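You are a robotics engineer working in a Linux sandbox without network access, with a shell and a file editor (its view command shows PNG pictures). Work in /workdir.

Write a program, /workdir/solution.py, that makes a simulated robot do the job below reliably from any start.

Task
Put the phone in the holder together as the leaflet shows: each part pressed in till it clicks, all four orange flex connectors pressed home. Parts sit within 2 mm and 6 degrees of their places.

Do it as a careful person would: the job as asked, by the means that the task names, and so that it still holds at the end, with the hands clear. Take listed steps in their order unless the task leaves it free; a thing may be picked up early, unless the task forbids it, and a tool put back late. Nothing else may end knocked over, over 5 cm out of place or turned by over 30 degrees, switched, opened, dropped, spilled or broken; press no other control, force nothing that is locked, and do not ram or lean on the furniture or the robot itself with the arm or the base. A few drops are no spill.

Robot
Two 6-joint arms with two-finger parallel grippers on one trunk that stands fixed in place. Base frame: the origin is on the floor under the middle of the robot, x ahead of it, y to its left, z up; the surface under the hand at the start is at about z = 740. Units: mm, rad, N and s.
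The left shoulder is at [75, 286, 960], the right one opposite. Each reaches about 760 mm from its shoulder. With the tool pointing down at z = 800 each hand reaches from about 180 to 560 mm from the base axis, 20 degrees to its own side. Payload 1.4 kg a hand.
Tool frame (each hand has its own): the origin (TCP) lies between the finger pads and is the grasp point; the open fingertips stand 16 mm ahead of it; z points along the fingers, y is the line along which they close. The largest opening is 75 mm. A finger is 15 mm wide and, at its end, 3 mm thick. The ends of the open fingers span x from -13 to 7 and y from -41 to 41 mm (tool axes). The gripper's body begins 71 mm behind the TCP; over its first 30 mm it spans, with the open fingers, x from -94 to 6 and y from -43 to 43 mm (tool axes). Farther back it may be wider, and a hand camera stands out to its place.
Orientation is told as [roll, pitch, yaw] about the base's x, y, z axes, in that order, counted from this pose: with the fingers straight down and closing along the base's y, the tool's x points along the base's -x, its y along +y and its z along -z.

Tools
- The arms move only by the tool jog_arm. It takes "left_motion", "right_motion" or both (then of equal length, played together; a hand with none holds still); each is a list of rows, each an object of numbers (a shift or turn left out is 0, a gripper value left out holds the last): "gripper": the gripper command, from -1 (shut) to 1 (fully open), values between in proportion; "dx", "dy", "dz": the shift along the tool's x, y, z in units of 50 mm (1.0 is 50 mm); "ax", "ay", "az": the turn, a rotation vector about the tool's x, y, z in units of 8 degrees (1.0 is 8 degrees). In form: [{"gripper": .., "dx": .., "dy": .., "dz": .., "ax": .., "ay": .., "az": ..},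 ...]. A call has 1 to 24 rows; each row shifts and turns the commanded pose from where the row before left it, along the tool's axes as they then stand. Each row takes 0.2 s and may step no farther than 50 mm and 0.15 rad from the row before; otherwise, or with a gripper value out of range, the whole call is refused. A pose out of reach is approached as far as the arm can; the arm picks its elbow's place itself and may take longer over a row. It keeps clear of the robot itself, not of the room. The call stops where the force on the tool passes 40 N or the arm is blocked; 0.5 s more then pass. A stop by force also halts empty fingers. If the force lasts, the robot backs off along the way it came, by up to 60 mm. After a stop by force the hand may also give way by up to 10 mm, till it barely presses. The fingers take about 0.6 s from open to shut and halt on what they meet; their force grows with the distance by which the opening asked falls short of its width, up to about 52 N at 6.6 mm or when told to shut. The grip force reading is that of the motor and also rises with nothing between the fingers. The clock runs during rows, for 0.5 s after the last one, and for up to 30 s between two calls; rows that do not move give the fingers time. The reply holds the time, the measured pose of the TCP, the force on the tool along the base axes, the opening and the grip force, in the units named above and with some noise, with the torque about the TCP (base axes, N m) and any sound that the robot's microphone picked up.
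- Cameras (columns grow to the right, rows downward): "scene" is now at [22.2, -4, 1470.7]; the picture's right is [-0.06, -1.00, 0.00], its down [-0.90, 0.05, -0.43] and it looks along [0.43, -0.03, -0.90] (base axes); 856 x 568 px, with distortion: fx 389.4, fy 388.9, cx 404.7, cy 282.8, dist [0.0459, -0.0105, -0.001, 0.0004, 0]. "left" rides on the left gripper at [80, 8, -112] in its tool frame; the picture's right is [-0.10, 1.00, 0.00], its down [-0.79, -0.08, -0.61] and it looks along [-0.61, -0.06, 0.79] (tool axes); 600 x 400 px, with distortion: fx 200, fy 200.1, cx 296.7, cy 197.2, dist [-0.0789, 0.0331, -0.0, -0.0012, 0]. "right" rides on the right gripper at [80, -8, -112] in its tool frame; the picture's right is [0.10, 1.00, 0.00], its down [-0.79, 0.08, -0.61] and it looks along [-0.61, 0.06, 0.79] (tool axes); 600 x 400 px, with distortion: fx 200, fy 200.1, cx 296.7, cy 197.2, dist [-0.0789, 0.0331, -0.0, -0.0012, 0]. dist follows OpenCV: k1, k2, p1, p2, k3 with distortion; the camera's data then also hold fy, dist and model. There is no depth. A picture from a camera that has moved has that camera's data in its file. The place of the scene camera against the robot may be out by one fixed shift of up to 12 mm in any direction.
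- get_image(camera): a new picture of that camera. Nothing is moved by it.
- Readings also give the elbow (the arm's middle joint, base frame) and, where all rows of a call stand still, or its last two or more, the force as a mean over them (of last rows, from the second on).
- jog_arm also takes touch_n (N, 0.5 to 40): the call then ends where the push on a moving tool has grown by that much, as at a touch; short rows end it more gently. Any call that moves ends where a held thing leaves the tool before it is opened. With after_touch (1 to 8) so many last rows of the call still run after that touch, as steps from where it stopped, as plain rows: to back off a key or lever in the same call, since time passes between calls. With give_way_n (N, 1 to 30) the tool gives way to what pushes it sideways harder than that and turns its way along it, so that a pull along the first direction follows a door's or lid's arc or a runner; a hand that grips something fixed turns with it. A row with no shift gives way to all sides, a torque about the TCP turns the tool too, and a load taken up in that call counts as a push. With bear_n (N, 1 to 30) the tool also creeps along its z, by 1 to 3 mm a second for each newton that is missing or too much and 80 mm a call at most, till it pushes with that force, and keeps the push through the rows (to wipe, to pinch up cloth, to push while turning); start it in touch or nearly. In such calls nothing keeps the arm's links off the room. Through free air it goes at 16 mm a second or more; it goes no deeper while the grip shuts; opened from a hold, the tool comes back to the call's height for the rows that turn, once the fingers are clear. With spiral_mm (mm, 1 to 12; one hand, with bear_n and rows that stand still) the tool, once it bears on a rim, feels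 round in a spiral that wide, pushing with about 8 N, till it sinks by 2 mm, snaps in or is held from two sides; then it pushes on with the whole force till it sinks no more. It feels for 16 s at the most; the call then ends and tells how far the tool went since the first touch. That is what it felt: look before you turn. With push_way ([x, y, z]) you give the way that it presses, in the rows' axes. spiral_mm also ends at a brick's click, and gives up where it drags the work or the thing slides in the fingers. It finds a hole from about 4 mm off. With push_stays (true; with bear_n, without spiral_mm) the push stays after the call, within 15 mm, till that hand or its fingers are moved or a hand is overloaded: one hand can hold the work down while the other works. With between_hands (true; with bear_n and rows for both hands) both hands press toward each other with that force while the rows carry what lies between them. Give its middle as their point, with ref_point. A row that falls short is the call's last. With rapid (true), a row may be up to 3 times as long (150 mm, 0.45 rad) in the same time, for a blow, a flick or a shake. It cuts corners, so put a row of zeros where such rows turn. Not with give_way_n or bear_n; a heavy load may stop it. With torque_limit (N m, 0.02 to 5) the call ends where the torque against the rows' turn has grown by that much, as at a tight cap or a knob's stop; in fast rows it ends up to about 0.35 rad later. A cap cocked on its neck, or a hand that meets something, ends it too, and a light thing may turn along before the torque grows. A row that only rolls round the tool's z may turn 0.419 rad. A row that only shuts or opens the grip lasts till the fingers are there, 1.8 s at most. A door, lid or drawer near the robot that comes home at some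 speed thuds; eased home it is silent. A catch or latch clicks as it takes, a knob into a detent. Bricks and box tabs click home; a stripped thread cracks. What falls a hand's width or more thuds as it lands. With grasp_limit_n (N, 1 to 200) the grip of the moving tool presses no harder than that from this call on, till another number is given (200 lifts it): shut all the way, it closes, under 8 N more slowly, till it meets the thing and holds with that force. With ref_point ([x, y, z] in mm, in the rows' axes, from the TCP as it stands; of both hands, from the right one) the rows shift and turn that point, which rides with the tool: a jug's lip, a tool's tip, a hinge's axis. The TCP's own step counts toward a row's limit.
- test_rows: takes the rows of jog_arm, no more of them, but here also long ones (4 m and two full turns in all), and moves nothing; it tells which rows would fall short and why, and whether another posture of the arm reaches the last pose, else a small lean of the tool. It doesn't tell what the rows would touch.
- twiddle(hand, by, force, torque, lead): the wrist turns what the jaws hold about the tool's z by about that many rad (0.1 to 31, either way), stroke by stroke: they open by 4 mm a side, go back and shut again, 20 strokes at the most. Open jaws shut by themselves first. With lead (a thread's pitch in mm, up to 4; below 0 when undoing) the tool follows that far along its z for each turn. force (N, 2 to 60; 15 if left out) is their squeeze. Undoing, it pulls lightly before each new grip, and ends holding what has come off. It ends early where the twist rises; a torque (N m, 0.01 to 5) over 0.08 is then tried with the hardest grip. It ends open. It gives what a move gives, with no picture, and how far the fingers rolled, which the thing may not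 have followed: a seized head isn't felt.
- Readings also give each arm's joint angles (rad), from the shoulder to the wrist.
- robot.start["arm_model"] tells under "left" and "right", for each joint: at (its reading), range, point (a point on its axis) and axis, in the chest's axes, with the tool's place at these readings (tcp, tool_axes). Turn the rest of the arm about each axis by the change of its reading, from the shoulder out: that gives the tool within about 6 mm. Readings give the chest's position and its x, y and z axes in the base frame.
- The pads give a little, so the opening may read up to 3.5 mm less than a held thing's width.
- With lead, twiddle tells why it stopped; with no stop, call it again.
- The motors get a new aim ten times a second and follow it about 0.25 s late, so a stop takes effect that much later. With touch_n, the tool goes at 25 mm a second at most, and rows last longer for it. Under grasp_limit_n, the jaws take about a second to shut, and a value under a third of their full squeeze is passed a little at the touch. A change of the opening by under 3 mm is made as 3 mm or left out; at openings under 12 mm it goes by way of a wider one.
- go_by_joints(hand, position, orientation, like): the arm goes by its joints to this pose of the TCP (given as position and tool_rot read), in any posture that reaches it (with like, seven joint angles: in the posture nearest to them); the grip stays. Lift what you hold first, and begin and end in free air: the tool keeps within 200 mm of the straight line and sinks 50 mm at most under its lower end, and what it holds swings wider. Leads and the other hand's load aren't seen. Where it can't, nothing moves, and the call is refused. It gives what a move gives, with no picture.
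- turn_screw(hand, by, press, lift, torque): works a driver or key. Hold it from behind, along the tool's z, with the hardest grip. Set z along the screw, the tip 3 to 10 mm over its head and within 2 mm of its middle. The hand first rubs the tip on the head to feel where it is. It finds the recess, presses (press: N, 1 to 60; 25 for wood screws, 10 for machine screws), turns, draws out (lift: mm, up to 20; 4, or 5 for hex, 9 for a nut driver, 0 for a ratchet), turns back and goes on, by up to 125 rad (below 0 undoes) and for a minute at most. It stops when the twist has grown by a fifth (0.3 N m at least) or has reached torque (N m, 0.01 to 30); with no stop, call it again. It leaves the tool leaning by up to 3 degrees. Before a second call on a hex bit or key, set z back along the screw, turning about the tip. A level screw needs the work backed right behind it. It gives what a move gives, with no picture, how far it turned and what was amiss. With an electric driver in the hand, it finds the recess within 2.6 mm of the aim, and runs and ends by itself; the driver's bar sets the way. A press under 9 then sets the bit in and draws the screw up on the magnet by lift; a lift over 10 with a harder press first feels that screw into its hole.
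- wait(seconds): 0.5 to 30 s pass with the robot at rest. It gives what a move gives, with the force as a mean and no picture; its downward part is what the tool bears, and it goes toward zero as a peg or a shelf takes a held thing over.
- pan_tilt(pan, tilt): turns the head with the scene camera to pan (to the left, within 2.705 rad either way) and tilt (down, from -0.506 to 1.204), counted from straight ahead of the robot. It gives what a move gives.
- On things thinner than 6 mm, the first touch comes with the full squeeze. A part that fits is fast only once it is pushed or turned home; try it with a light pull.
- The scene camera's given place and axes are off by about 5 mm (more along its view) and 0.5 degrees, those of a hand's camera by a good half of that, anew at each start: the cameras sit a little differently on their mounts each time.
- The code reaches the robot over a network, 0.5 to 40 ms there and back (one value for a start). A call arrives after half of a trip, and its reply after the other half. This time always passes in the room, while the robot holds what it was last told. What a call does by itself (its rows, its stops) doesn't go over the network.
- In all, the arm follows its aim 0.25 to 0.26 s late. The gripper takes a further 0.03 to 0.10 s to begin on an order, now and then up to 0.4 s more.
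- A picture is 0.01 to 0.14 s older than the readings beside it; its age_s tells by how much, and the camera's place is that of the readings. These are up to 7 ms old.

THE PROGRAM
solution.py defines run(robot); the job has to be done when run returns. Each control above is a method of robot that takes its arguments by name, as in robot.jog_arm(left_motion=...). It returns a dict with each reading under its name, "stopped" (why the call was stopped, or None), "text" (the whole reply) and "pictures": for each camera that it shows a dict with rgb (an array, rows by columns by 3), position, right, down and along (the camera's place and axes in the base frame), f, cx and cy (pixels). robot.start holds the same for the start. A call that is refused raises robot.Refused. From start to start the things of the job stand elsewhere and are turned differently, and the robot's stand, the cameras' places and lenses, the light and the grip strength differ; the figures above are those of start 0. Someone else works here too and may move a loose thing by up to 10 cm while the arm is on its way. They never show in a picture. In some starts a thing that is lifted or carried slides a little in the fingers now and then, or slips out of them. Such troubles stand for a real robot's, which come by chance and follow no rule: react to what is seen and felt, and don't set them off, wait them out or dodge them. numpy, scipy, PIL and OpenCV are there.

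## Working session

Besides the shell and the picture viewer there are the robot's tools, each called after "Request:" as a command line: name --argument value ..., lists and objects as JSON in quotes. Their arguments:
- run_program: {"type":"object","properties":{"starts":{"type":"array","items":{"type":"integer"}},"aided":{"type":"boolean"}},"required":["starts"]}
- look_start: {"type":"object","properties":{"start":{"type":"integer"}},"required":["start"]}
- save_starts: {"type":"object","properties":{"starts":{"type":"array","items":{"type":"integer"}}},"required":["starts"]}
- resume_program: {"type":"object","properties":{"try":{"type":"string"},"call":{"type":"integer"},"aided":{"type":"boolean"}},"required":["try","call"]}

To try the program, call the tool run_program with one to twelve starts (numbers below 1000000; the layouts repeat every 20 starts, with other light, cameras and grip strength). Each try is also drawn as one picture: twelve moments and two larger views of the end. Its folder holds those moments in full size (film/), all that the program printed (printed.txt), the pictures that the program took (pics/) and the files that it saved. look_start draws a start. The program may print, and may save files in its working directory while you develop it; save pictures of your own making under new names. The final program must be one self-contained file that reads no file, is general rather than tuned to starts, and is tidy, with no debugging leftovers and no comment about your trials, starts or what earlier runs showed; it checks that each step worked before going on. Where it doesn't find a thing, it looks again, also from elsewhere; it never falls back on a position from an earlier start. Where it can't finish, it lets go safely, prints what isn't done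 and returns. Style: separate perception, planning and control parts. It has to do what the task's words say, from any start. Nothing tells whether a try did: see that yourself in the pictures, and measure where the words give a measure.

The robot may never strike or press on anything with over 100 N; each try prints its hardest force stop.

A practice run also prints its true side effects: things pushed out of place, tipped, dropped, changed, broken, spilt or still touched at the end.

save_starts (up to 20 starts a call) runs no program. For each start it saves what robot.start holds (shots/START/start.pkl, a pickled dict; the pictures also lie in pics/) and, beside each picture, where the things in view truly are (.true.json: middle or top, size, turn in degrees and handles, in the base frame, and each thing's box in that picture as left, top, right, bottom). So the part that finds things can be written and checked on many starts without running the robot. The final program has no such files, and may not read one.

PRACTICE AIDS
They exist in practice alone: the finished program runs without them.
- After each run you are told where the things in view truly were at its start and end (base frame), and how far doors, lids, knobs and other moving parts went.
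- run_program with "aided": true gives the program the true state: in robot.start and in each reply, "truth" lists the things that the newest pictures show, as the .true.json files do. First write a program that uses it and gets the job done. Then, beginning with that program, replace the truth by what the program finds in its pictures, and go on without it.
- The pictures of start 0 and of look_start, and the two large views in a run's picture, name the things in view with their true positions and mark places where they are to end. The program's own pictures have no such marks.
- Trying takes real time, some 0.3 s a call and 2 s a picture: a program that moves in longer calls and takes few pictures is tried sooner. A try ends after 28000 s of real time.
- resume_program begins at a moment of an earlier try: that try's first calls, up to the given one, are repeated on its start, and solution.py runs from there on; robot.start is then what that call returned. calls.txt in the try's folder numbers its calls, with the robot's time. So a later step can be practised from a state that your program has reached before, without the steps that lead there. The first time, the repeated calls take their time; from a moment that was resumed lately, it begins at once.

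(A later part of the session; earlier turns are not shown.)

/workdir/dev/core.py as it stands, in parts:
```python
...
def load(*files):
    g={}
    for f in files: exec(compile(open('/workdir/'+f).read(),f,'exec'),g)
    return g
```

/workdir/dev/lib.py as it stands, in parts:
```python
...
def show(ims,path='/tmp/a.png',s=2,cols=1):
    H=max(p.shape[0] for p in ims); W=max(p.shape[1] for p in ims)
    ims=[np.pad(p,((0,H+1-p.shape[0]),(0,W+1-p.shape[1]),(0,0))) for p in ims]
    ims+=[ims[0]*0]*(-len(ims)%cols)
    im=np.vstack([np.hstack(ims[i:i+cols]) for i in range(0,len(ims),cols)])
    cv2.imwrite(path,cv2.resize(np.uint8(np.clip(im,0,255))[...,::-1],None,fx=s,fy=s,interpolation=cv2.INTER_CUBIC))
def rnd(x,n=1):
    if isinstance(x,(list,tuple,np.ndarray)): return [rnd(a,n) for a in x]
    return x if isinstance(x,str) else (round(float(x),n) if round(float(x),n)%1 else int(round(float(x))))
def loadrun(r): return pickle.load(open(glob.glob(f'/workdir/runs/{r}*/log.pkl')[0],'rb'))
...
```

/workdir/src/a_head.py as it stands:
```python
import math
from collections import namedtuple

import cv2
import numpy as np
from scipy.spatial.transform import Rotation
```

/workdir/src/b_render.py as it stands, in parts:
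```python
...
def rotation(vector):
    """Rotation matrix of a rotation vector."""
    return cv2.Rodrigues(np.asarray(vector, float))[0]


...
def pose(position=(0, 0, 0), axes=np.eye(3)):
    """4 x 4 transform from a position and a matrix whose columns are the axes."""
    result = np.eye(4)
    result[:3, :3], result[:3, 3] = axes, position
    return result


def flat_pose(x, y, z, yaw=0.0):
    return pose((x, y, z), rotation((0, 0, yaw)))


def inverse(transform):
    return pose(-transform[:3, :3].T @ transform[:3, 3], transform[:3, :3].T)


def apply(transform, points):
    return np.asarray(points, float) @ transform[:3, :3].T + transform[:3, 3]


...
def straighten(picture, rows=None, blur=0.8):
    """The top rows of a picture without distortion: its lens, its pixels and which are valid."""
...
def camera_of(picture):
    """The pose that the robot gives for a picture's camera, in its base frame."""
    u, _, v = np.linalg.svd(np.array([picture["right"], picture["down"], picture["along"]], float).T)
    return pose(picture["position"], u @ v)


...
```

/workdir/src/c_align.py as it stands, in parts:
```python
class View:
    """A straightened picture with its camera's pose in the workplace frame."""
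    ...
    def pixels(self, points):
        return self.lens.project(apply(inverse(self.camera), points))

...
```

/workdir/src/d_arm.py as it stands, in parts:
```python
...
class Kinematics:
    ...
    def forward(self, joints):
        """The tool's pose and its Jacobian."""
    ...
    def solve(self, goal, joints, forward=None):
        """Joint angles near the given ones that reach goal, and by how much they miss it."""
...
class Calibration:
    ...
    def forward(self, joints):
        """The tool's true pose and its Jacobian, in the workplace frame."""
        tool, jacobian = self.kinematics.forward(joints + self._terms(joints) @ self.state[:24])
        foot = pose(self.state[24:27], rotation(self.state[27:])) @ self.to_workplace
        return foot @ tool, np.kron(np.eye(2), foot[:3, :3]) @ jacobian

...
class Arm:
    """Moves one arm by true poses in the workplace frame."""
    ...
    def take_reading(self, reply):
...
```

```bash
cd /workdir/dev; cat pc1.py pc2.py; python - <<'E'
import pickle
d=pickle.load(open('set6.pkl','rb')); print(type(d),len(d)); x=d[0] if isinstance(d,(list,tuple)) else d
print(type(x)); print(x.keys() if hasattr(x,'keys') else [type(y) for y in x])
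E
sed -n 1,40p fitlib.py; grep -n heard -r ../runs/010_start6/printed.txt | head -3
```

```text
from fitlib import *
g=load('src/a_head.py','dev/model2.py','src/b_render.py','src/c_align.py','dev/base.py'); globals().update(g); setup(g)
log,_=pickle.load(open('/workdir/dev/set6.pkl','rb')); res=pickle.load(open('/workdir/dev/cams3.pkl','rb'))
T={}
for l in log[17:29]+log[74:]:
    for t in l.get('truth') or []:
        if 'tilt' in t: T.setdefault(t['name'],t)
lens=Lens(log[0]['pic']); lens.blur=0.6
views=[View(lens,l['pic']['rgb'],res[i][0],crude_mask()) for i,l in enumerate(log)]
def ortho(P,half,sel,px,power=8):
    xs=np.arange(half[0],-half[0],-px); ys=np.arange(half[1],-half[1],-px); X,Y=np.meshgrid(xs,ys,indexing='ij')
    pts=apply(P,np.dstack([X,Y,0*X])); acc=0;W=1e-30
    for i in sel:
        v=views[i]; d=v.camera[:3,3]-P[:3,3]; dist=np.linalg.norm(d)
        if (inverse(v.camera)@P)[2,3]<20: continue
        uv=np.float32(v.pixels(pts)); ok=cv2.remap(v.usable,uv[...,0],uv[...,1],cv2.INTER_LINEAR)>0.99
        w=ok*(100/dist*(d[2]/dist)**1.5)**power; acc=acc+w[...,None]*cv2.remap(v.image,uv[...,0],uv[...,1],cv2.INTER_CUBIC); W=W+w
    return acc/W[...,None]
def part_pose(n,z=None):
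    t=T[n]; return flat_pose(t['centre'][0]-376,t['centre'][1]-150,(t['foot_top_z'][0] if z is None else z)-740,math.radians(t['yaw']+90))
def tick(im,half,px,step):
    im=np.uint8(np.clip(im,0,255)).copy(); h,w=im.shape[:2]
    for k in range(-int(half[0]),int(half[0])+1):
        v=int(round((half[0]-k)/px)); cv2.line(im,(0,v),(10 if k%step==0 else 4,v),(255,0,0) if k==0 else (0,0,0))
    for k in range(-int(half[1]),int(half[1])+1):
        u=int(round((half[1]-k)/px)); cv2.line(im,(u,0),(u,10 if k%step==0 else 4),(255,0,0) if k==0 else (0,0,0))
    return im
if __name__=='__main__':
    tiles=[]
    for n in ['light sensor','selfie camera','earpiece','wide-angle camera','main camera','tin shield','copper shield','brass shield','vibration motor','earphone jack','loudspeaker','port board']:
        t=T[n]; print(n,t['centre'],t['yaw'],t['size'],t['foot_top_z'])
        P=part_pose(n,t['foot_top_z'][1]-(2 if n=='port board' else 0)); h=(15,15); px=30/380
        tiles.append(tick(ortho(P,h,list(range(17,29))+list(range(47,71)),px),h,px,5)[:380,:380])
    cv2.imwrite('/tmp/a.png',np.vstack([np.hstack(tiles[i:i+4]) for i in (0,4,8)])[...,::-1])
from pc1 import *
tiles=[]
for n,h,dz,sel in [('logic board',(33,23),1,None),('camera cover',(41,30),2,None),('pouch battery',(33,45),5,[23,24,25,26,27,28]+list(range(82,90))),('speaker cover',(41,21),2,None)]:
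    t=T[n]; print(n,t['centre'],t['yaw'],t['size'],t['foot_top_z'])
    P=part_pose(n,t['foot_top_z'][0]+dz); px=0.085 if n=='logic board' else 0.11
    if n=='pouch battery': sel=list(range(59,71)); t2=[t for t in log[65]['truth'] if t['name']==n]; print(t2); T[n]=t2[0]; P=part_pose(n,t2[0]['foot_top_z'][1])
    tiles.append(tick(ortho(P,h,sel or list(range(17,29))+list(range(47,71)),px,power=12),h,px,5))
tiles=[np.pad(t,((0,780-t.shape[0]),(0,0),(0,0))) for t in tiles]
cv2.imwrite('/tmp/a.png',np.hstack([tiles[0],tiles[1],tiles[3]])[...,::-1]); cv2.imwrite('/tmp/b.png',tiles[2][:600,:,::-1])
<class 'tuple'> 2
<class 'list'>
[<class 'dict'>, <class 'dict'>, <class 'dict'>, <class 'dict'>, <class 'dict'>, <class 'dict'>, <class 'dict'>, <class 'dict'>, <class 'dict'>, <class 'dict'>, <class 'dict'>, <class 'dict'>, <class 'dict'>, <class 'dict'>, <class 'dict'>, <class 'dict'>, <class 'dict'>, <class 'dict'>, <class 'dict'>, <class 'dict'>, <class 'dict'>, <class 'dict'>, <class 'dict'>, <class 'dict'>, <class 'dict'>, <class 'dict'>, <class 'dict'>, <class 'dict'>, <class 'dict'>, <class 'dict'>, <class 'dict'>, <class 'dict'>, <class 'dict'>, <class 'dict'>, <class 'dict'>, <class 'dict'>, <class 'dict'>, <class 'dict'>, <class 'dict'>, <class 'dict'>, <class 'dict'>, <class 'dict'>, <class 'dict'>, <class 'dict'>, <class 'dict'>, <class 'dict'>, <class 'dict'>, <class 'dict'>, <class 'dict'>, <class 'dict'>, <class 'dict'>, <class 'dict'>, <class 'dict'>, <class 'dict'>, <class 'dict'>, <class 'dict'>, <class 'dict'>, <class 'dict'>, <class 'dict'>, <class 'dict'>, <class 'dict'>, <class 'dict'>, <class 'dict'>, <class 'dict'>, <class 'dict'>, <class 'dict'>, <class 'dict'>, <class 'dict'>, <class 'dict'>, <class 'dict'>, <class 'dict'>, <class 'dict'>, <class 'dict'>,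 <class 'dict'>, <class 'dict'>, <class 'dict'>, <class 'dict'>, <class 'dict'>, <class 'dict'>, <class 'dict'>, <class 'dict'>, <class 'dict'>, <class 'dict'>, <class 'dict'>, <class 'dict'>, <class 'dict'>, <class 'dict'>, <class 'dict'>, <class 'dict'>, <class 'dict'>]
import sys; sys.path.insert(0,'/workdir/dev')
from core import *
import copy, functools
def setup(g):
    globals().update(g)
_cache={}
def mesh_of(slabs):
    key=repr(slabs)
    if key not in _cache:
        if len(_cache)>3000: _cache.clear()
        _cache[key]=Mesh(slabs)
    return _cache[key]
def post_slab(p):
    x,y,a,sx,sy=p
    return ['mat',(outline(-sx/2,sx/2,-sy/2,sy/2)@rotation((0,0,math.radians(a)))[:2,:2].T+(x,y)).tolist(),3,10]
def grid_slabs(g):
    x0,y0,dx,dy,w=g
    return [['line',x0+dx*k-w/2,x0+dx*k+w/2,-345,345,0,0] for k in range(-3,4)]+[['line',-165,160,y0+dy*k-w/2,y0+dy*k+w/2,0,0] for k in range(-6,8)]
def crude_mask():
    gm=np.ones((400,600),np.uint8)
    for p in ([[125,400],[125,250],[232,160],[262,160],[262,400]],[[333,400],[333,160],[365,160],[475,260],[475,400]],[[125,255],[475,255],[475,400],[125,400]]): cv2.fillPoly(gm,[np.array(p)],0)
    return gm>0
def region_mask(view,box=(-165,150,-335,335)):
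    H,W=view.usable.shape
    uv=np.stack(np.meshgrid(np.arange(W),np.arange(H)),-1)
    P=view.on_plane(uv,pose())
    return np.float32((P[...,0]>box[0])&(P[...,0]<box[1])&(P[...,1]>box[2])&(P[...,1]<box[3])&(np.abs(P[...,2])<1))
def hide(view,centres):
    m=np.ones(view.usable.shape,np.uint8)
    for c,s in centres:
        pts=np.array([[c[0]+a*s[0],c[1]+b*s[1],z] for a in(-1,1) for b in(-1,1) for z in (3,c[2]+3)])
        if (apply(inverse(view.camera),pts)[:,2]<10).any(): continue
        cv2.fillConvexPoly(m,cv2.convexHull(np.int32(np.clip(view.pixels(pts),-2000,2000))),0)
    return np.float32(m)
def track(view,bodies,usable,softs=(2.5,1.5,0.8,0,0,0),prior=(8,0.05)):
    start=view.camera.copy(); win=(0,0,600,260)
    W=np.diag([1/prior[0]**2]*3+[1/prior[1]**2]*3)
    for s in softs:
        seen,drawn,_=view.sketch(win,bodies,soften=s,fine=4 if s<1 else 2)
        H,g=pull(view,win,seen,drawn,crop(usable,win),pose((0,0,10)),view.camera[:3,3],4+2.5*s,cell=4)
87:   >> left joints allow a turn about the tool's z of: [2.443, -1.745] | heard: snap
179:   >> left joints allow a turn about the tool's z of: [2.269, -1.92] | heard: snap
```

```bash
cd /workdir/dev; python pc2.py; python - <<'E'
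import sys; sys.path.insert(0,'/workdir/dev')
from lib import *
LOG,P=loadrun('010_start6')
for n,kw,o in LOG:
    if 'snap' in o['text']: print({k:v for k,v in o.items() if k not in('truth',)}); break
E
```

```text
{'stopped': None, 'text': "clock: 55.5\nleft_position: [354.7, 222.3, 774.5]\nleft_tool_rot: [-0.012, -0.047, 0.037]\nleft_force: [0.0, -0.5, 13.2]\nleft_wrist_torque: [0.04, 0.13, -0.02]\nleft_gripper_width: 0.0\nleft_gripper_force: 0.0\nleft_joint angles: [0.22, 0.52, 0.0, 2.044, 0.531, 1.571, 0.257]\nleft_elbow: [207.9, 267.2, 1189.0]\nright_position: [298.7, -331.7, 956.6]\nright_tool_rot: [-0.003, -0.002, -0.002]\nright_force: [-1.2, -0.7, 0.4]\nright_wrist_torque: [0.03, 0.03, -0.01]\nright_gripper_width: 74.9\nright_gripper_force: 0.0\nright_joint angles: [-0.11, 0.051, 0.0, 1.868, 1.223, 1.574, -0.108]\nright_elbow: [92.9, -303.9, 1224.0]\nleft joints allow a turn about the tool's z of: [2.443, -1.745]\nchest position: [-0.0, -0.2, 960.1]\nchest axes: [[1.0, 0.0, 0.0001], [0.0, 1.0, 0.0001], [-0.0001, -0.0001, 1.0]]\nhead pan, tilt: [0.229, 1.122]\nheard: snap", 'clock': 55.5, 'left_position': [354.7, 222.3, 774.5], 'left_tool_rot': [-0.012, -0.047, 0.037], 'left_force': [0.0, -0.5, 13.2], 'left_wrist_torque': [0.04, 0.13, -0.02], 'left_gripper_width': 0.0, 'left_gripper_force': 0.0, 'left_joint angles': [0.22, 0.52, 0.0, 2.044, 0.531, 1.571, 0.257], 'left_elbow': [207.9, 267.2, 1189.0], 'right_position': [298.7, -331.7, 956.6], 'right_tool_rot': [-0.003, -0.002, -0.002], 'right_force': [-1.2, -0.7, 0.4], 'right_wrist_torque': [0.03, 0.03, -0.01], 'right_gripper_width': 74.9, 'right_gripper_force': 0.0, 'right_joint angles': [-0.11, 0.051, 0.0, 1.868, 1.223, 1.574, -0.108], 'right_elbow': [92.9, -303.9, 1224.0], "left joints allow a turn about the tool's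 z of": [2.443, -1.745], 'chest position': [-0.0, -0.2, 960.1], 'chest axes': [[1.0, 0.0, 0.0001], [0.0, 1.0, 0.0001], [-0.0001, -0.0001, 1.0]], 'head pan, tilt': [0.229, 1.122], 'heard': 'snap'}Traceback (most recent call last):
  File "/workdir/dev/pc2.py", line 1, in <module>
    from pc1 import *
  File "/workdir/dev/pc1.py", line 8, in <module>
    lens=Lens(log[0]['pic']); lens.blur=0.6
TypeError: Lens.__init__() missing 3 required positional arguments: 'centre', 'size', and 'blur'
```

View /tmp/a.png

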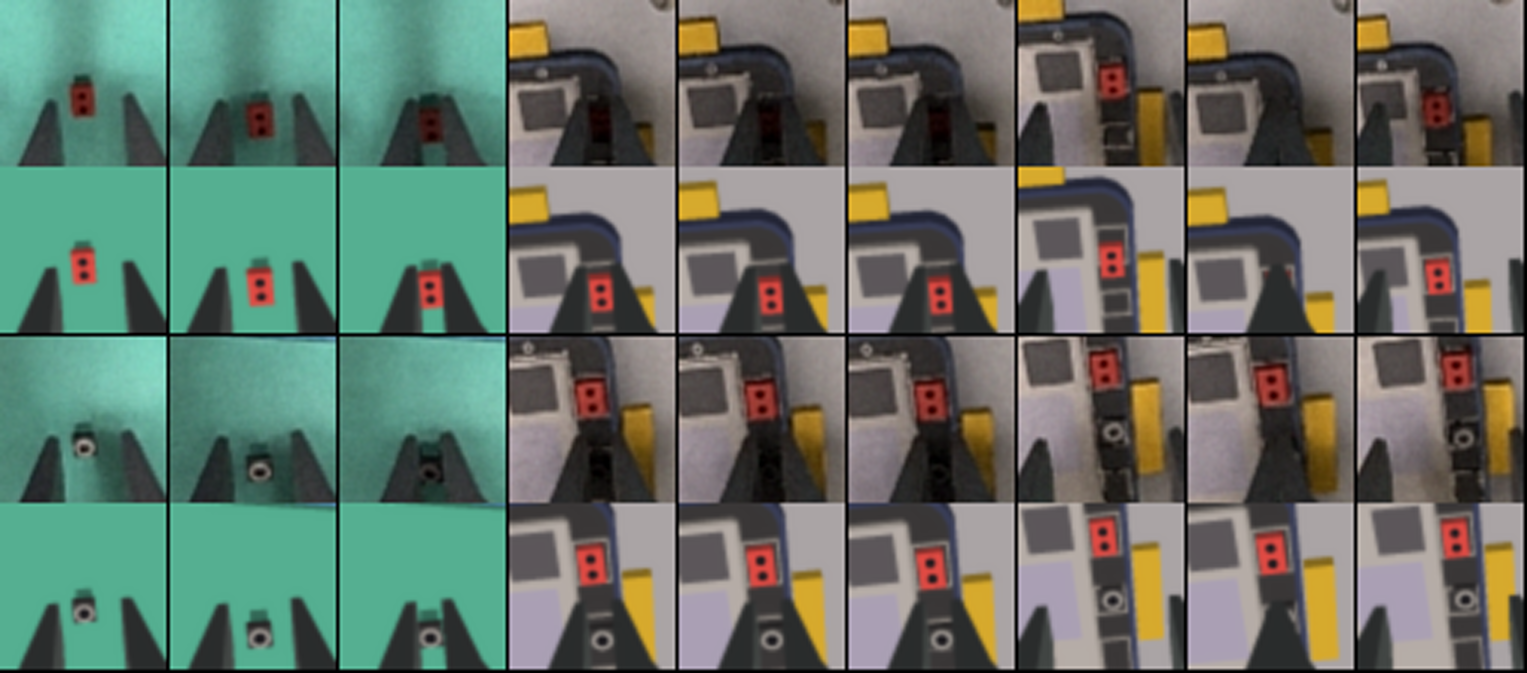

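View /tmp/b.png

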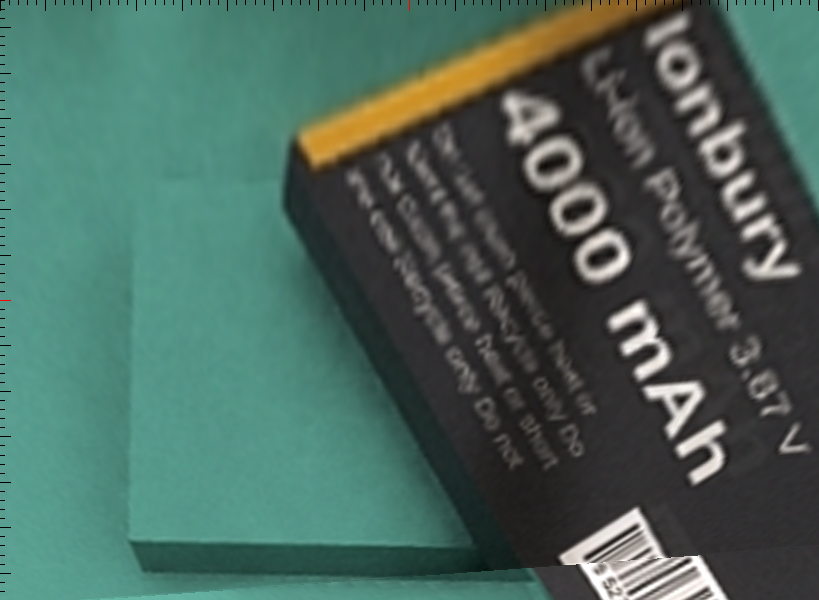

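```bash
cd /workdir/dev; cat > an13.py <<'E'
from lib import *
LOG,P=loadrun('010_start6')
S=pickle.load(open('/workdir/shots/6/start.pkl','rb'))
class R: start=S
a=Arm(R,'left'); cmd=a.read_pose.copy(); qc=a.joints.copy(); X=[];Y=[]
for n,kw,o in LOG:
    if n!='jog_arm' or 'left_motion' not in kw: continue
    for r in kw['left_motion']:
        cmd=cmd@pose([50*r.get(k,0) for k in('dx','dy','dz')],rotation(np.radians([8*r.get(k,0) for k in('ax','ay','az')])))
    a.take_reading(o); qc=a.kinematics.solve(cmd,a.joints)[0]
    if o['stopped']: print('STOP',o['stopped']); break
    J=a.kinematics.forward(a.joints)[1]
    tau=-(J[:3].T@a.force/1000+J[3:].T@np.array(o['left_wrist_torque']))
    X.append(qc-a.joints); Y.append(tau)
    if a.force[2]>9: print(rnd(X[-1]*1000),rnd(tau,2),a.force)
X=np.array(X);Y=np.array(Y)
for j in range(6):
    c=np.polyfit(X[:,j],Y[:,j],1); print(j,rnd(c,2),rnd(np.std(Y[:,j]-np.polyval(c,X[:,j])),2),rnd(np.std(Y[:,j]),2))
E
python an13.py | tail -50
cat > lf.py <<'E'
from lib import *
L=[(376,0),(526,100),(376,0),(376,100),(476,-50),(426,100),(376,150),(426,50),(376,100),(376,-50),(476,0),(476,100),(376,100),(476,50),(426,100),(476,50),(476,0),(426,50),(476,-50),(476,0)]
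ims=[]
for k in range(20):
    S=pickle.load(open(f'/workdir/shots/{k}/start.pkl','rb')); p=S['pictures']['scene']
    v=View(*straighten(p),inverse(pose((*L[k],740)))@camera_of(p))
    im=v.image.copy()
    for x0,sl,c in ((120,0.3,(255,0,0)),):
        q=v.pixels([(x0,210,0),(x0,-210,0),(x0+sl*265,-210,265),(x0+sl*265,210,265)]); cv2.polylines(im,[np.int32(q)],True,c,1)
    c=np.int32(v.pixels([(120,0,60)])[0]); im=np.pad(im,((200,200),(200,200),(0,0)))
    ims.append(im[c[1]+80:c[1]+290,c[0]+50:c[0]+350])
show(ims,s=1,cols=5)
E
python lf.py
```

```text
[0.7, 27.3, 12.9, -45.6, 1.1, -0.1] [-0.02, 8.98, 5.81, -0.32, 0.18, -0.08] [ 3.6 -1.1 30.5]
[2.1, 32.1, 16.3, -56.7, 1.9, 0.3] [0.15, 11.17, 7.79, 0.15, 0.11, -0.09] [ 6.3 -1.2 36.4]
[1.4, 14.2, 9.5, -7.6, 1.8, 1.2] [-0.1, 5.09, 3.67, 0.17, 0.14, -0.07] [ 2.8 -1.1 16.3]
[-1, 8.2, 10.1, -42.5, 6, 4] [0.01, 3.2, 1.25, -0.83, 0.1, 0.02] [-1.3  0.4 12.5]
[-0.7, 11.3, 8.5, -42.9, 5.7, 4.3] [-0.17, 3.64, 1.93, -0.52, 0.22, -0.01] [ 0.  -0.5 13.2]
[-0.6, 13.3, 10.5, -49.9, 6.5, 4.3] [-0.2, 4.96, 2.08, -1.04, 0.29, -0.02] [-1.9 -0.2 18.7]
[1, 13.8, 14.3, -56.6, 5.1, 3.9] [-0.08, 5.57, 2.94, -0.77, 0.22, 0.01] [ 0.1 -0.2 20.1]
[0.3, 17.2, 14.6, -60.3, 5, 3.2] [0.1, 6.54, 2.98, -1.19, 0.14, 0.03] [-1.4  0.7 24.2]
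[-0.1, 20.3, 14.4, -64.9, 6.6, 5.8] [-0.13, 7.62, 3.89, -1.05, 0.27, -0.02] [-0.5 -0.3 27.4]
[-0.8, 22.9, 12.9, -71.4, 5.9, 4] [0.13, 8.07, 3.98, -1.21, 0.13, 0.04] [-0.7  0.7 29.3]
[-1.3, 19.9, 15.9, -78.6, 5.7, 3.4] [0.16, 8.5, 4.37, -1.11, 0.12, 0.06] [ 0.   0.7 30.4]
[2, 9.2, 1.9, -29.6, -1.1, 1.9] [0.11, 1.74, -0.85, -1.69, -0.02, 0.04] [-5.4  1.6  9.2]
[2.3, 10.8, 4.3, -35.9, -2.6, 1.3] [-0.18, 3.57, 0.85, -1.31, 0.14, 0.05] [-3.1  0.3 13.9]
[2.6, 14, 5.4, -40.3, -2.6, 1.6] [-0.23, 3.73, 1.07, -1.16, 0.17, -0.02] [-2.8 -0.1 14. ]
[2.5, 15.9, 7.3, -46, -2.2, 0.4] [0.22, 4.99, 1.69, -1.36, -0.1, 0.05] [-2.5  1.3 18.3]
[1.4, 19.7, 9.6, -53.9, -0.8, 2.4] [0.25, 6.75, 4.17, -0.31, -0.05, 0] [ 2.7  0.1 21.2]
[2.6, 22.1, 10.9, -60.9, -2, 1.5] [0.13, 8.06, 4.39, -0.8, 0.02, 0] [ 1.2  0.1 26.3]
[1.7, 23.3, 13.6, -74.1, -2, 0.7] [0.26, 9.01, 4.5, -1.25, -0.08, 0.06] [ 0.3  0.8 30.2]
[0.8, 25.9, 14.9, -81.8, -1.1, 1.7] [0.01, 10, 6.12, -0.53, 0.08, -0.01] [ 4.  -0.9 31.6]
[1.7, 29.2, 15, -89.6, -2.1, 0.6] [0.11, 10.2, 5.04, -1.53, 0.08, 0.01] [ 0.5  0.2 34.6]
[0.4, 12.6, 8.7, -7.5, 0.9, 2.5] [0.19, 4.62, 2.27, -0.69, -0.11, 0.07] [ 0.   0.7 15.6]
[-1.2, 7.2, 9.6, -9.8, -0.1, -0.9] [-0.05, 3.57, 2.89, 0.4, 0.07, -0.02] [ 3.2 -0.9 10.2]
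[-0.4, 9.4, 8.8, -8.8, 1.5, 0] [0.1, 3.18, 1.89, -0.21, -0.02, 0.03] [ 0.8  0.2 10.4]
[-0.4, 12.2, 9.3, -12.1, 1.5, -0.1] [-0.29, 4.42, 1.8, -0.92, 0.23, -0.04] [-1.9 -0.5 15.9]
[-0.5, 12.6, 14.2, -20.7, 0.1, -0.3] [-0.29, 5.4, 2.6, -0.76, 0.2, -0.04] [-1.  -0.7 18.5]
[-1, 16, 14.3, -26.2, 0.5, -0.8] [0.05, 7.24, 4.96, 0.18, 0.14, -0.06] [ 3.6 -0.8 22. ]
[0.1, 19.4, 14.3, -29.2, 2.6, 0.3] [-0.03, 7.42, 4.26, -0.46, 0.16, -0.05] [ 1.  -0.4 24.1]
[0.9, 20.5, 14.6, -36.5, 3.9, 1.1] [0.28, 7.47, 3.9, -0.81, 0, -0.03] [ 0.1  0.7 25.1]
[-2.1, 22.9, 16, -43.6, 2.5, 0] [0.27, 8.77, 5.59, -0.15, 0.1, -0.02] [ 3.4  0.  27.6]
[0, 8.2, 3.3, -31.9, 0.2, 3] [-0.1, 1.97, 0.08, -1.09, -0.18, -0.02] [-2.6 -1.6 12.7]
[-0.9, 5.1, 1.4, -44.9, -0.8, 5.8] [-0.32, 2.32, 2.12, 0.26, -0.02, 0.1] [2.6 0.1 9.5]
[-2.3, 12.5, 4.4, -12.9, -0.8, -0.1] [0.15, 3.96, 2.76, 0.13, 0.06, -0.01] [ 2.7 -0.2 11.2]
[-3.4, 15.3, 7.2, -20.5, -0.4, -1.2] [-0.11, 3.77, 1.78, -0.64, 0.2, 0.01] [-0.2 -0.2 12.4]
[-2.4, 19, 8.1, -25.1, -0.4, -0.2] [0.15, 6.08, 4.04, -0.01, 0.13, -0.03] [ 3.6 -0.4 17.7]
[-3.6, 22.6, 11.9, -34.6, 0, -1.4] [0.37, 7, 3.74, -0.76, 0.03, 0.03] [ 1.3  0.8 22. ]
[-2.3, 24.3, 13.6, -46.1, -0.2, -1.1] [-0.01, 8.67, 4.65, -0.82, 0.19, -0.01] [ 1.3 -0.3 26.9]
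[-1.4, 28.5, 15.1, -55.7, 0.7, -0.3] [0.27, 10.37, 6.56, -0.21, 0.1, -0.03] [ 5.2 -0.4 30.5]
[-1, 6.2, 9.7, -6.4, 0.6, 1.4] [0.14, 3.7, 2.51, 0.11, -0.01, -0.01] [ 2.2 -0.1 10.4]
[-1.6, 13.4, 5.4, -18.3, 0.1, -0.3] [-0.15, 2.97, 0.41, -1.24, 0.18, 0.04] [-3.7  0.5 11.3]
[-2.2, 15.4, 7.6, -24.5, 0.5, 0.1] [0.35, 3.59, 0.97, -1.13, -0.07, 0.09] [-2.5  1.7 12.9]
[-2.3, 18.3, 8.2, -27.9, 0.5, 0] [-0.31, 4.58, 1.61, -1.11, 0.31, -0.05] [-2.5 -0.4 15.7]
[-2.2, 20.2, 10.3, -32.2, -0.4, 0.1] [0.03, 5.65, 2.24, -1.15, 0.12, 0] [-2.   0.5 18.9]
[-2, 22.1, 12.8, -38.6, 0, -0.7] [0.19, 6.86, 3.4, -0.84, 0.09, 0.02] [-0.1  0.6 21.7]
[-3.8, 23.3, 14.4, -44.5, -0.3, -0.5] [0.28, 7.79, 3.98, -0.87, 0.09, 0.01] [ 0.4  0.7 24.5]
0 [4.18, -0.01] 0.19 0.19
1 [296.28, -0.07] 1.45 2.92
2 [252.99, 0.24] 1.24 2
3 [14.96, 0] 0.74 0.81
4 [11.95, 0.03] 0.12 0.12
5 [6.68, 0] 0.05 0.06
```

View /tmp/a.png

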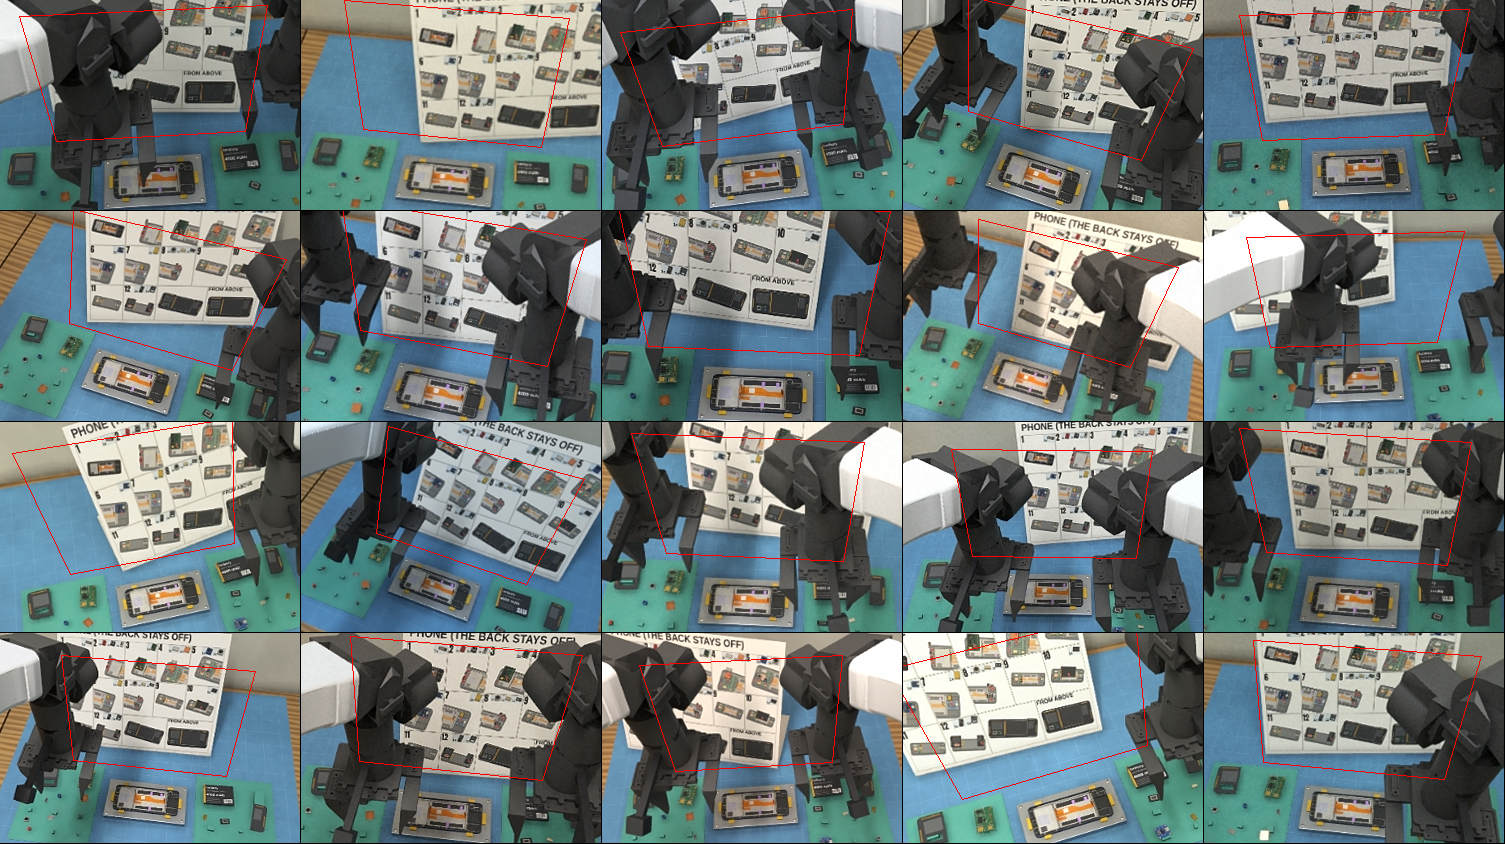

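```bash
cd /workdir/dev; cat > lf.py <<'E'
from lib import *
from scipy.optimize import least_squares
S=pickle.load(open(f'/workdir/shots/0/start.pkl','rb')); p=S['pictures']['scene']
K=np.array([[p['f'],0,p['cx']],[0,p['fy'],p['cy']],[0,0,1]])
px=cv2.undistortPoints(np.float64([[292,207],[492,210],[498,52],[262,50]])[:,None],K,np.array(p['dist']),P=K)[:,0]
v=View(*straighten(p),inverse(pose((376,0,740)))@camera_of(p))
def f(x):
    T=flat_pose(x[0],x[1],0,x[2]); w,l,a=x[3:]
    return (v.pixels(apply(T,[(0,w/2,0),(0,-w/2,0),(l*math.sin(a),-w/2,l*math.cos(a)),(l*math.sin(a),w/2,l*math.cos(a))]))-px).ravel()
r=least_squares(f,[130,0,0,420,300,0.4]); print(rnd(r.x,2),rnd(r.fun))
E
python lf.py; cat /workdir/dev/e9.py; python - <<'E'
import json
d=json.load(open('/workdir/shots/4/pics/000_scene.true.json'))
print(type(d), d if not isinstance(d,list) else [t for t in d if t.get('tilt') or 'batt' in t['name'] or 'cover' in t['name']])
E
```

```text
[186.59, 2.04, -0.04, 453.26, 304.64, 0.67] [-3.4, 2.6, -4.5, -2.5, 3.8, -1.8, 2.9, 1.7]
def run(robot):
    robot=Spy(robot); O=(376,150) if robot.start['left_position'][1]>200 else (376,0)
    side='left' if O[1] else 'right'
    try:
        W,A=setup6(robot,O,(side,)); a=A[side]; rng=np.random.default_rng(1)
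        for lean,yaw in ((0,0),(0.25,0),(0,-1.57 if side=='left' else 1.57)):
            a.move(tool_pose((20,0,70),yaw,lean),tool_pose((20,0,45),yaw,lean),opening=75,rest=2); q0=a.command
            for k in range(16):
                a.run([q0+rng.uniform(-1,1,6)*[0.015,0.015,0.02,0.04,0.04,0.04]],rest=1)
                v=see(a,W,'r'); PICS[-1].update(reply={k:v for k,v in a.reply.items() if k!='pictures'},command=a.command); print(f1(v.surprise*LEVER))
    finally:
        pickle.dump((LOG,PICS),open('log.pkl','wb'))
<class 'dict'> {'time_s': 0.0, 'things': [{'name': 'earpiece', 'centre': [446.0, 214.0, 745.0], 'size': [6.0, 13.0, 3.0], 'yaw': -120.0, 'tilt': 0, 'foot_top_z': [743.0, 746.0], 'box': [293, 276, 299, 283]}, {'name': 'logic board', 'centre': [515.0, 121.0, 751.0], 'size': [37.0, 58.0, 2.0], 'yaw': -98.0, 'tilt': 0, 'foot_top_z': [750.0, 752.0], 'box': [331, 237, 352, 261]}, {'name': 'copper shield', 'centre': [403.0, 110.0, 749.0], 'size': [18.0, 20.0, 2.0], 'yaw': -82.0, 'tilt': 30, 'foot_top_z': [743.0, 755.0], 'box': [340, 288, 351, 300]}, {'name': 'tin shield', 'centre': [438.0, 141.0, 744.0], 'size': [16.0, 10.0, 2.0], 'yaw': -84.0, 'tilt': 0, 'foot_top_z': [743.0, 745.0], 'box': [327, 279, 335, 284]}, {'name': 'main camera', 'centre': [502.0, 171.0, 745.0], 'size': [12.0, 12.0, 4.0], 'yaw': -65.0, 'tilt': 0, 'foot_top_z': [743.0, 747.0], 'box': [315, 253, 322, 259]}, {'name': 'port board', 'centre': [364.0, -223.0, 752.0], 'size': [27.0, 26.0, 4.0], 'yaw': -80.0, 'tilt': 31, 'foot_top_z': [743.0, 761.0], 'box': [505, 297, 519, 311]}, {'name': 'brass shield', 'centre': [368.0, -306.0, 744.0], 'size': [9.0, 15.0, 2.0], 'yaw': -129.0, 'tilt': 0, 'foot_top_z': [743.0, 745.0], 'box': [549, 298, 557, 307]}, {'name': 'vibration motor', 'centre': [364.0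, -337.0, 752.0], 'size': [10.0, 10.0, 3.0], 'yaw': -90.0, 'tilt': 0, 'foot_top_z': [750.0, 753.0], 'box': [567, 299, 573, 304]}, {'name': 'loudspeaker', 'centre': [407.0, -234.0, 745.0], 'size': [23.0, 15.0, 4.0], 'yaw': -80.0, 'tilt': 0, 'foot_top_z': [743.0, 747.0], 'box': [507, 282, 520, 291]}, {'name': 'earphone jack', 'centre': [420.0, -321.0, 745.0], 'size': [12.0, 6.0, 4.0], 'yaw': -67.0, 'tilt': 0, 'foot_top_z': [743.0, 747.0]}, {'name': 'pouch battery', 'centre': [518.0, -233.0, 752.0], 'size': [76.0, 58.0, 5.0], 'yaw': -87.0, 'tilt': 0, 'foot_top_z': [750.0, 755.0], 'box': [485, 227, 525, 253]}, {'name': 'camera cover', 'centre': [528.0, 230.0, 750.0], 'size': [52.0, 74.0, 2.0], 'yaw': -87.0, 'tilt': 0, 'foot_top_z': [749.0, 751.0], 'box': [278, 230, 304, 261]}, {'name': 'speaker cover', 'centre': [518.0, -337.0, 750.0], 'size': [34.0, 74.0, 2.0], 'yaw': -94.0, 'tilt': 0, 'foot_top_z': [749.0, 751.0], 'box': [542, 225, 558, 253]}, {'name': 'phone frame', 'centre': [476.0, -50.0, 757.0], 'size': [164.0, 74.0, 6.0], 'yaw': -90.0, 'tilt': 0, 'foot_top_z': [754.0, 760.0], 'box': [383, 242, 463, 275]}, {'name': 'display connector', 'centre': [480.0, -22.0, 765.0], 'handles': [[480.0, -24.0, 767.0]], 'moves': 'turns', 'axis': [1.0, 0.0, 0.0], 'pivot': [480.0, -19.0, 760.0], 'now': 120.0, 'shut_open': [0.0, 125.0]}, {'name': 'phone leaflet', 'centre': [728.0, -48.0, 873.0], 'size': [420.0, 193.0, 265.0], 'yaw': -88.0, 'tilt': 0, 'foot_top_z': [740.0, 1005.0], 'box': [303, 47, 522, 212]}]}
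```

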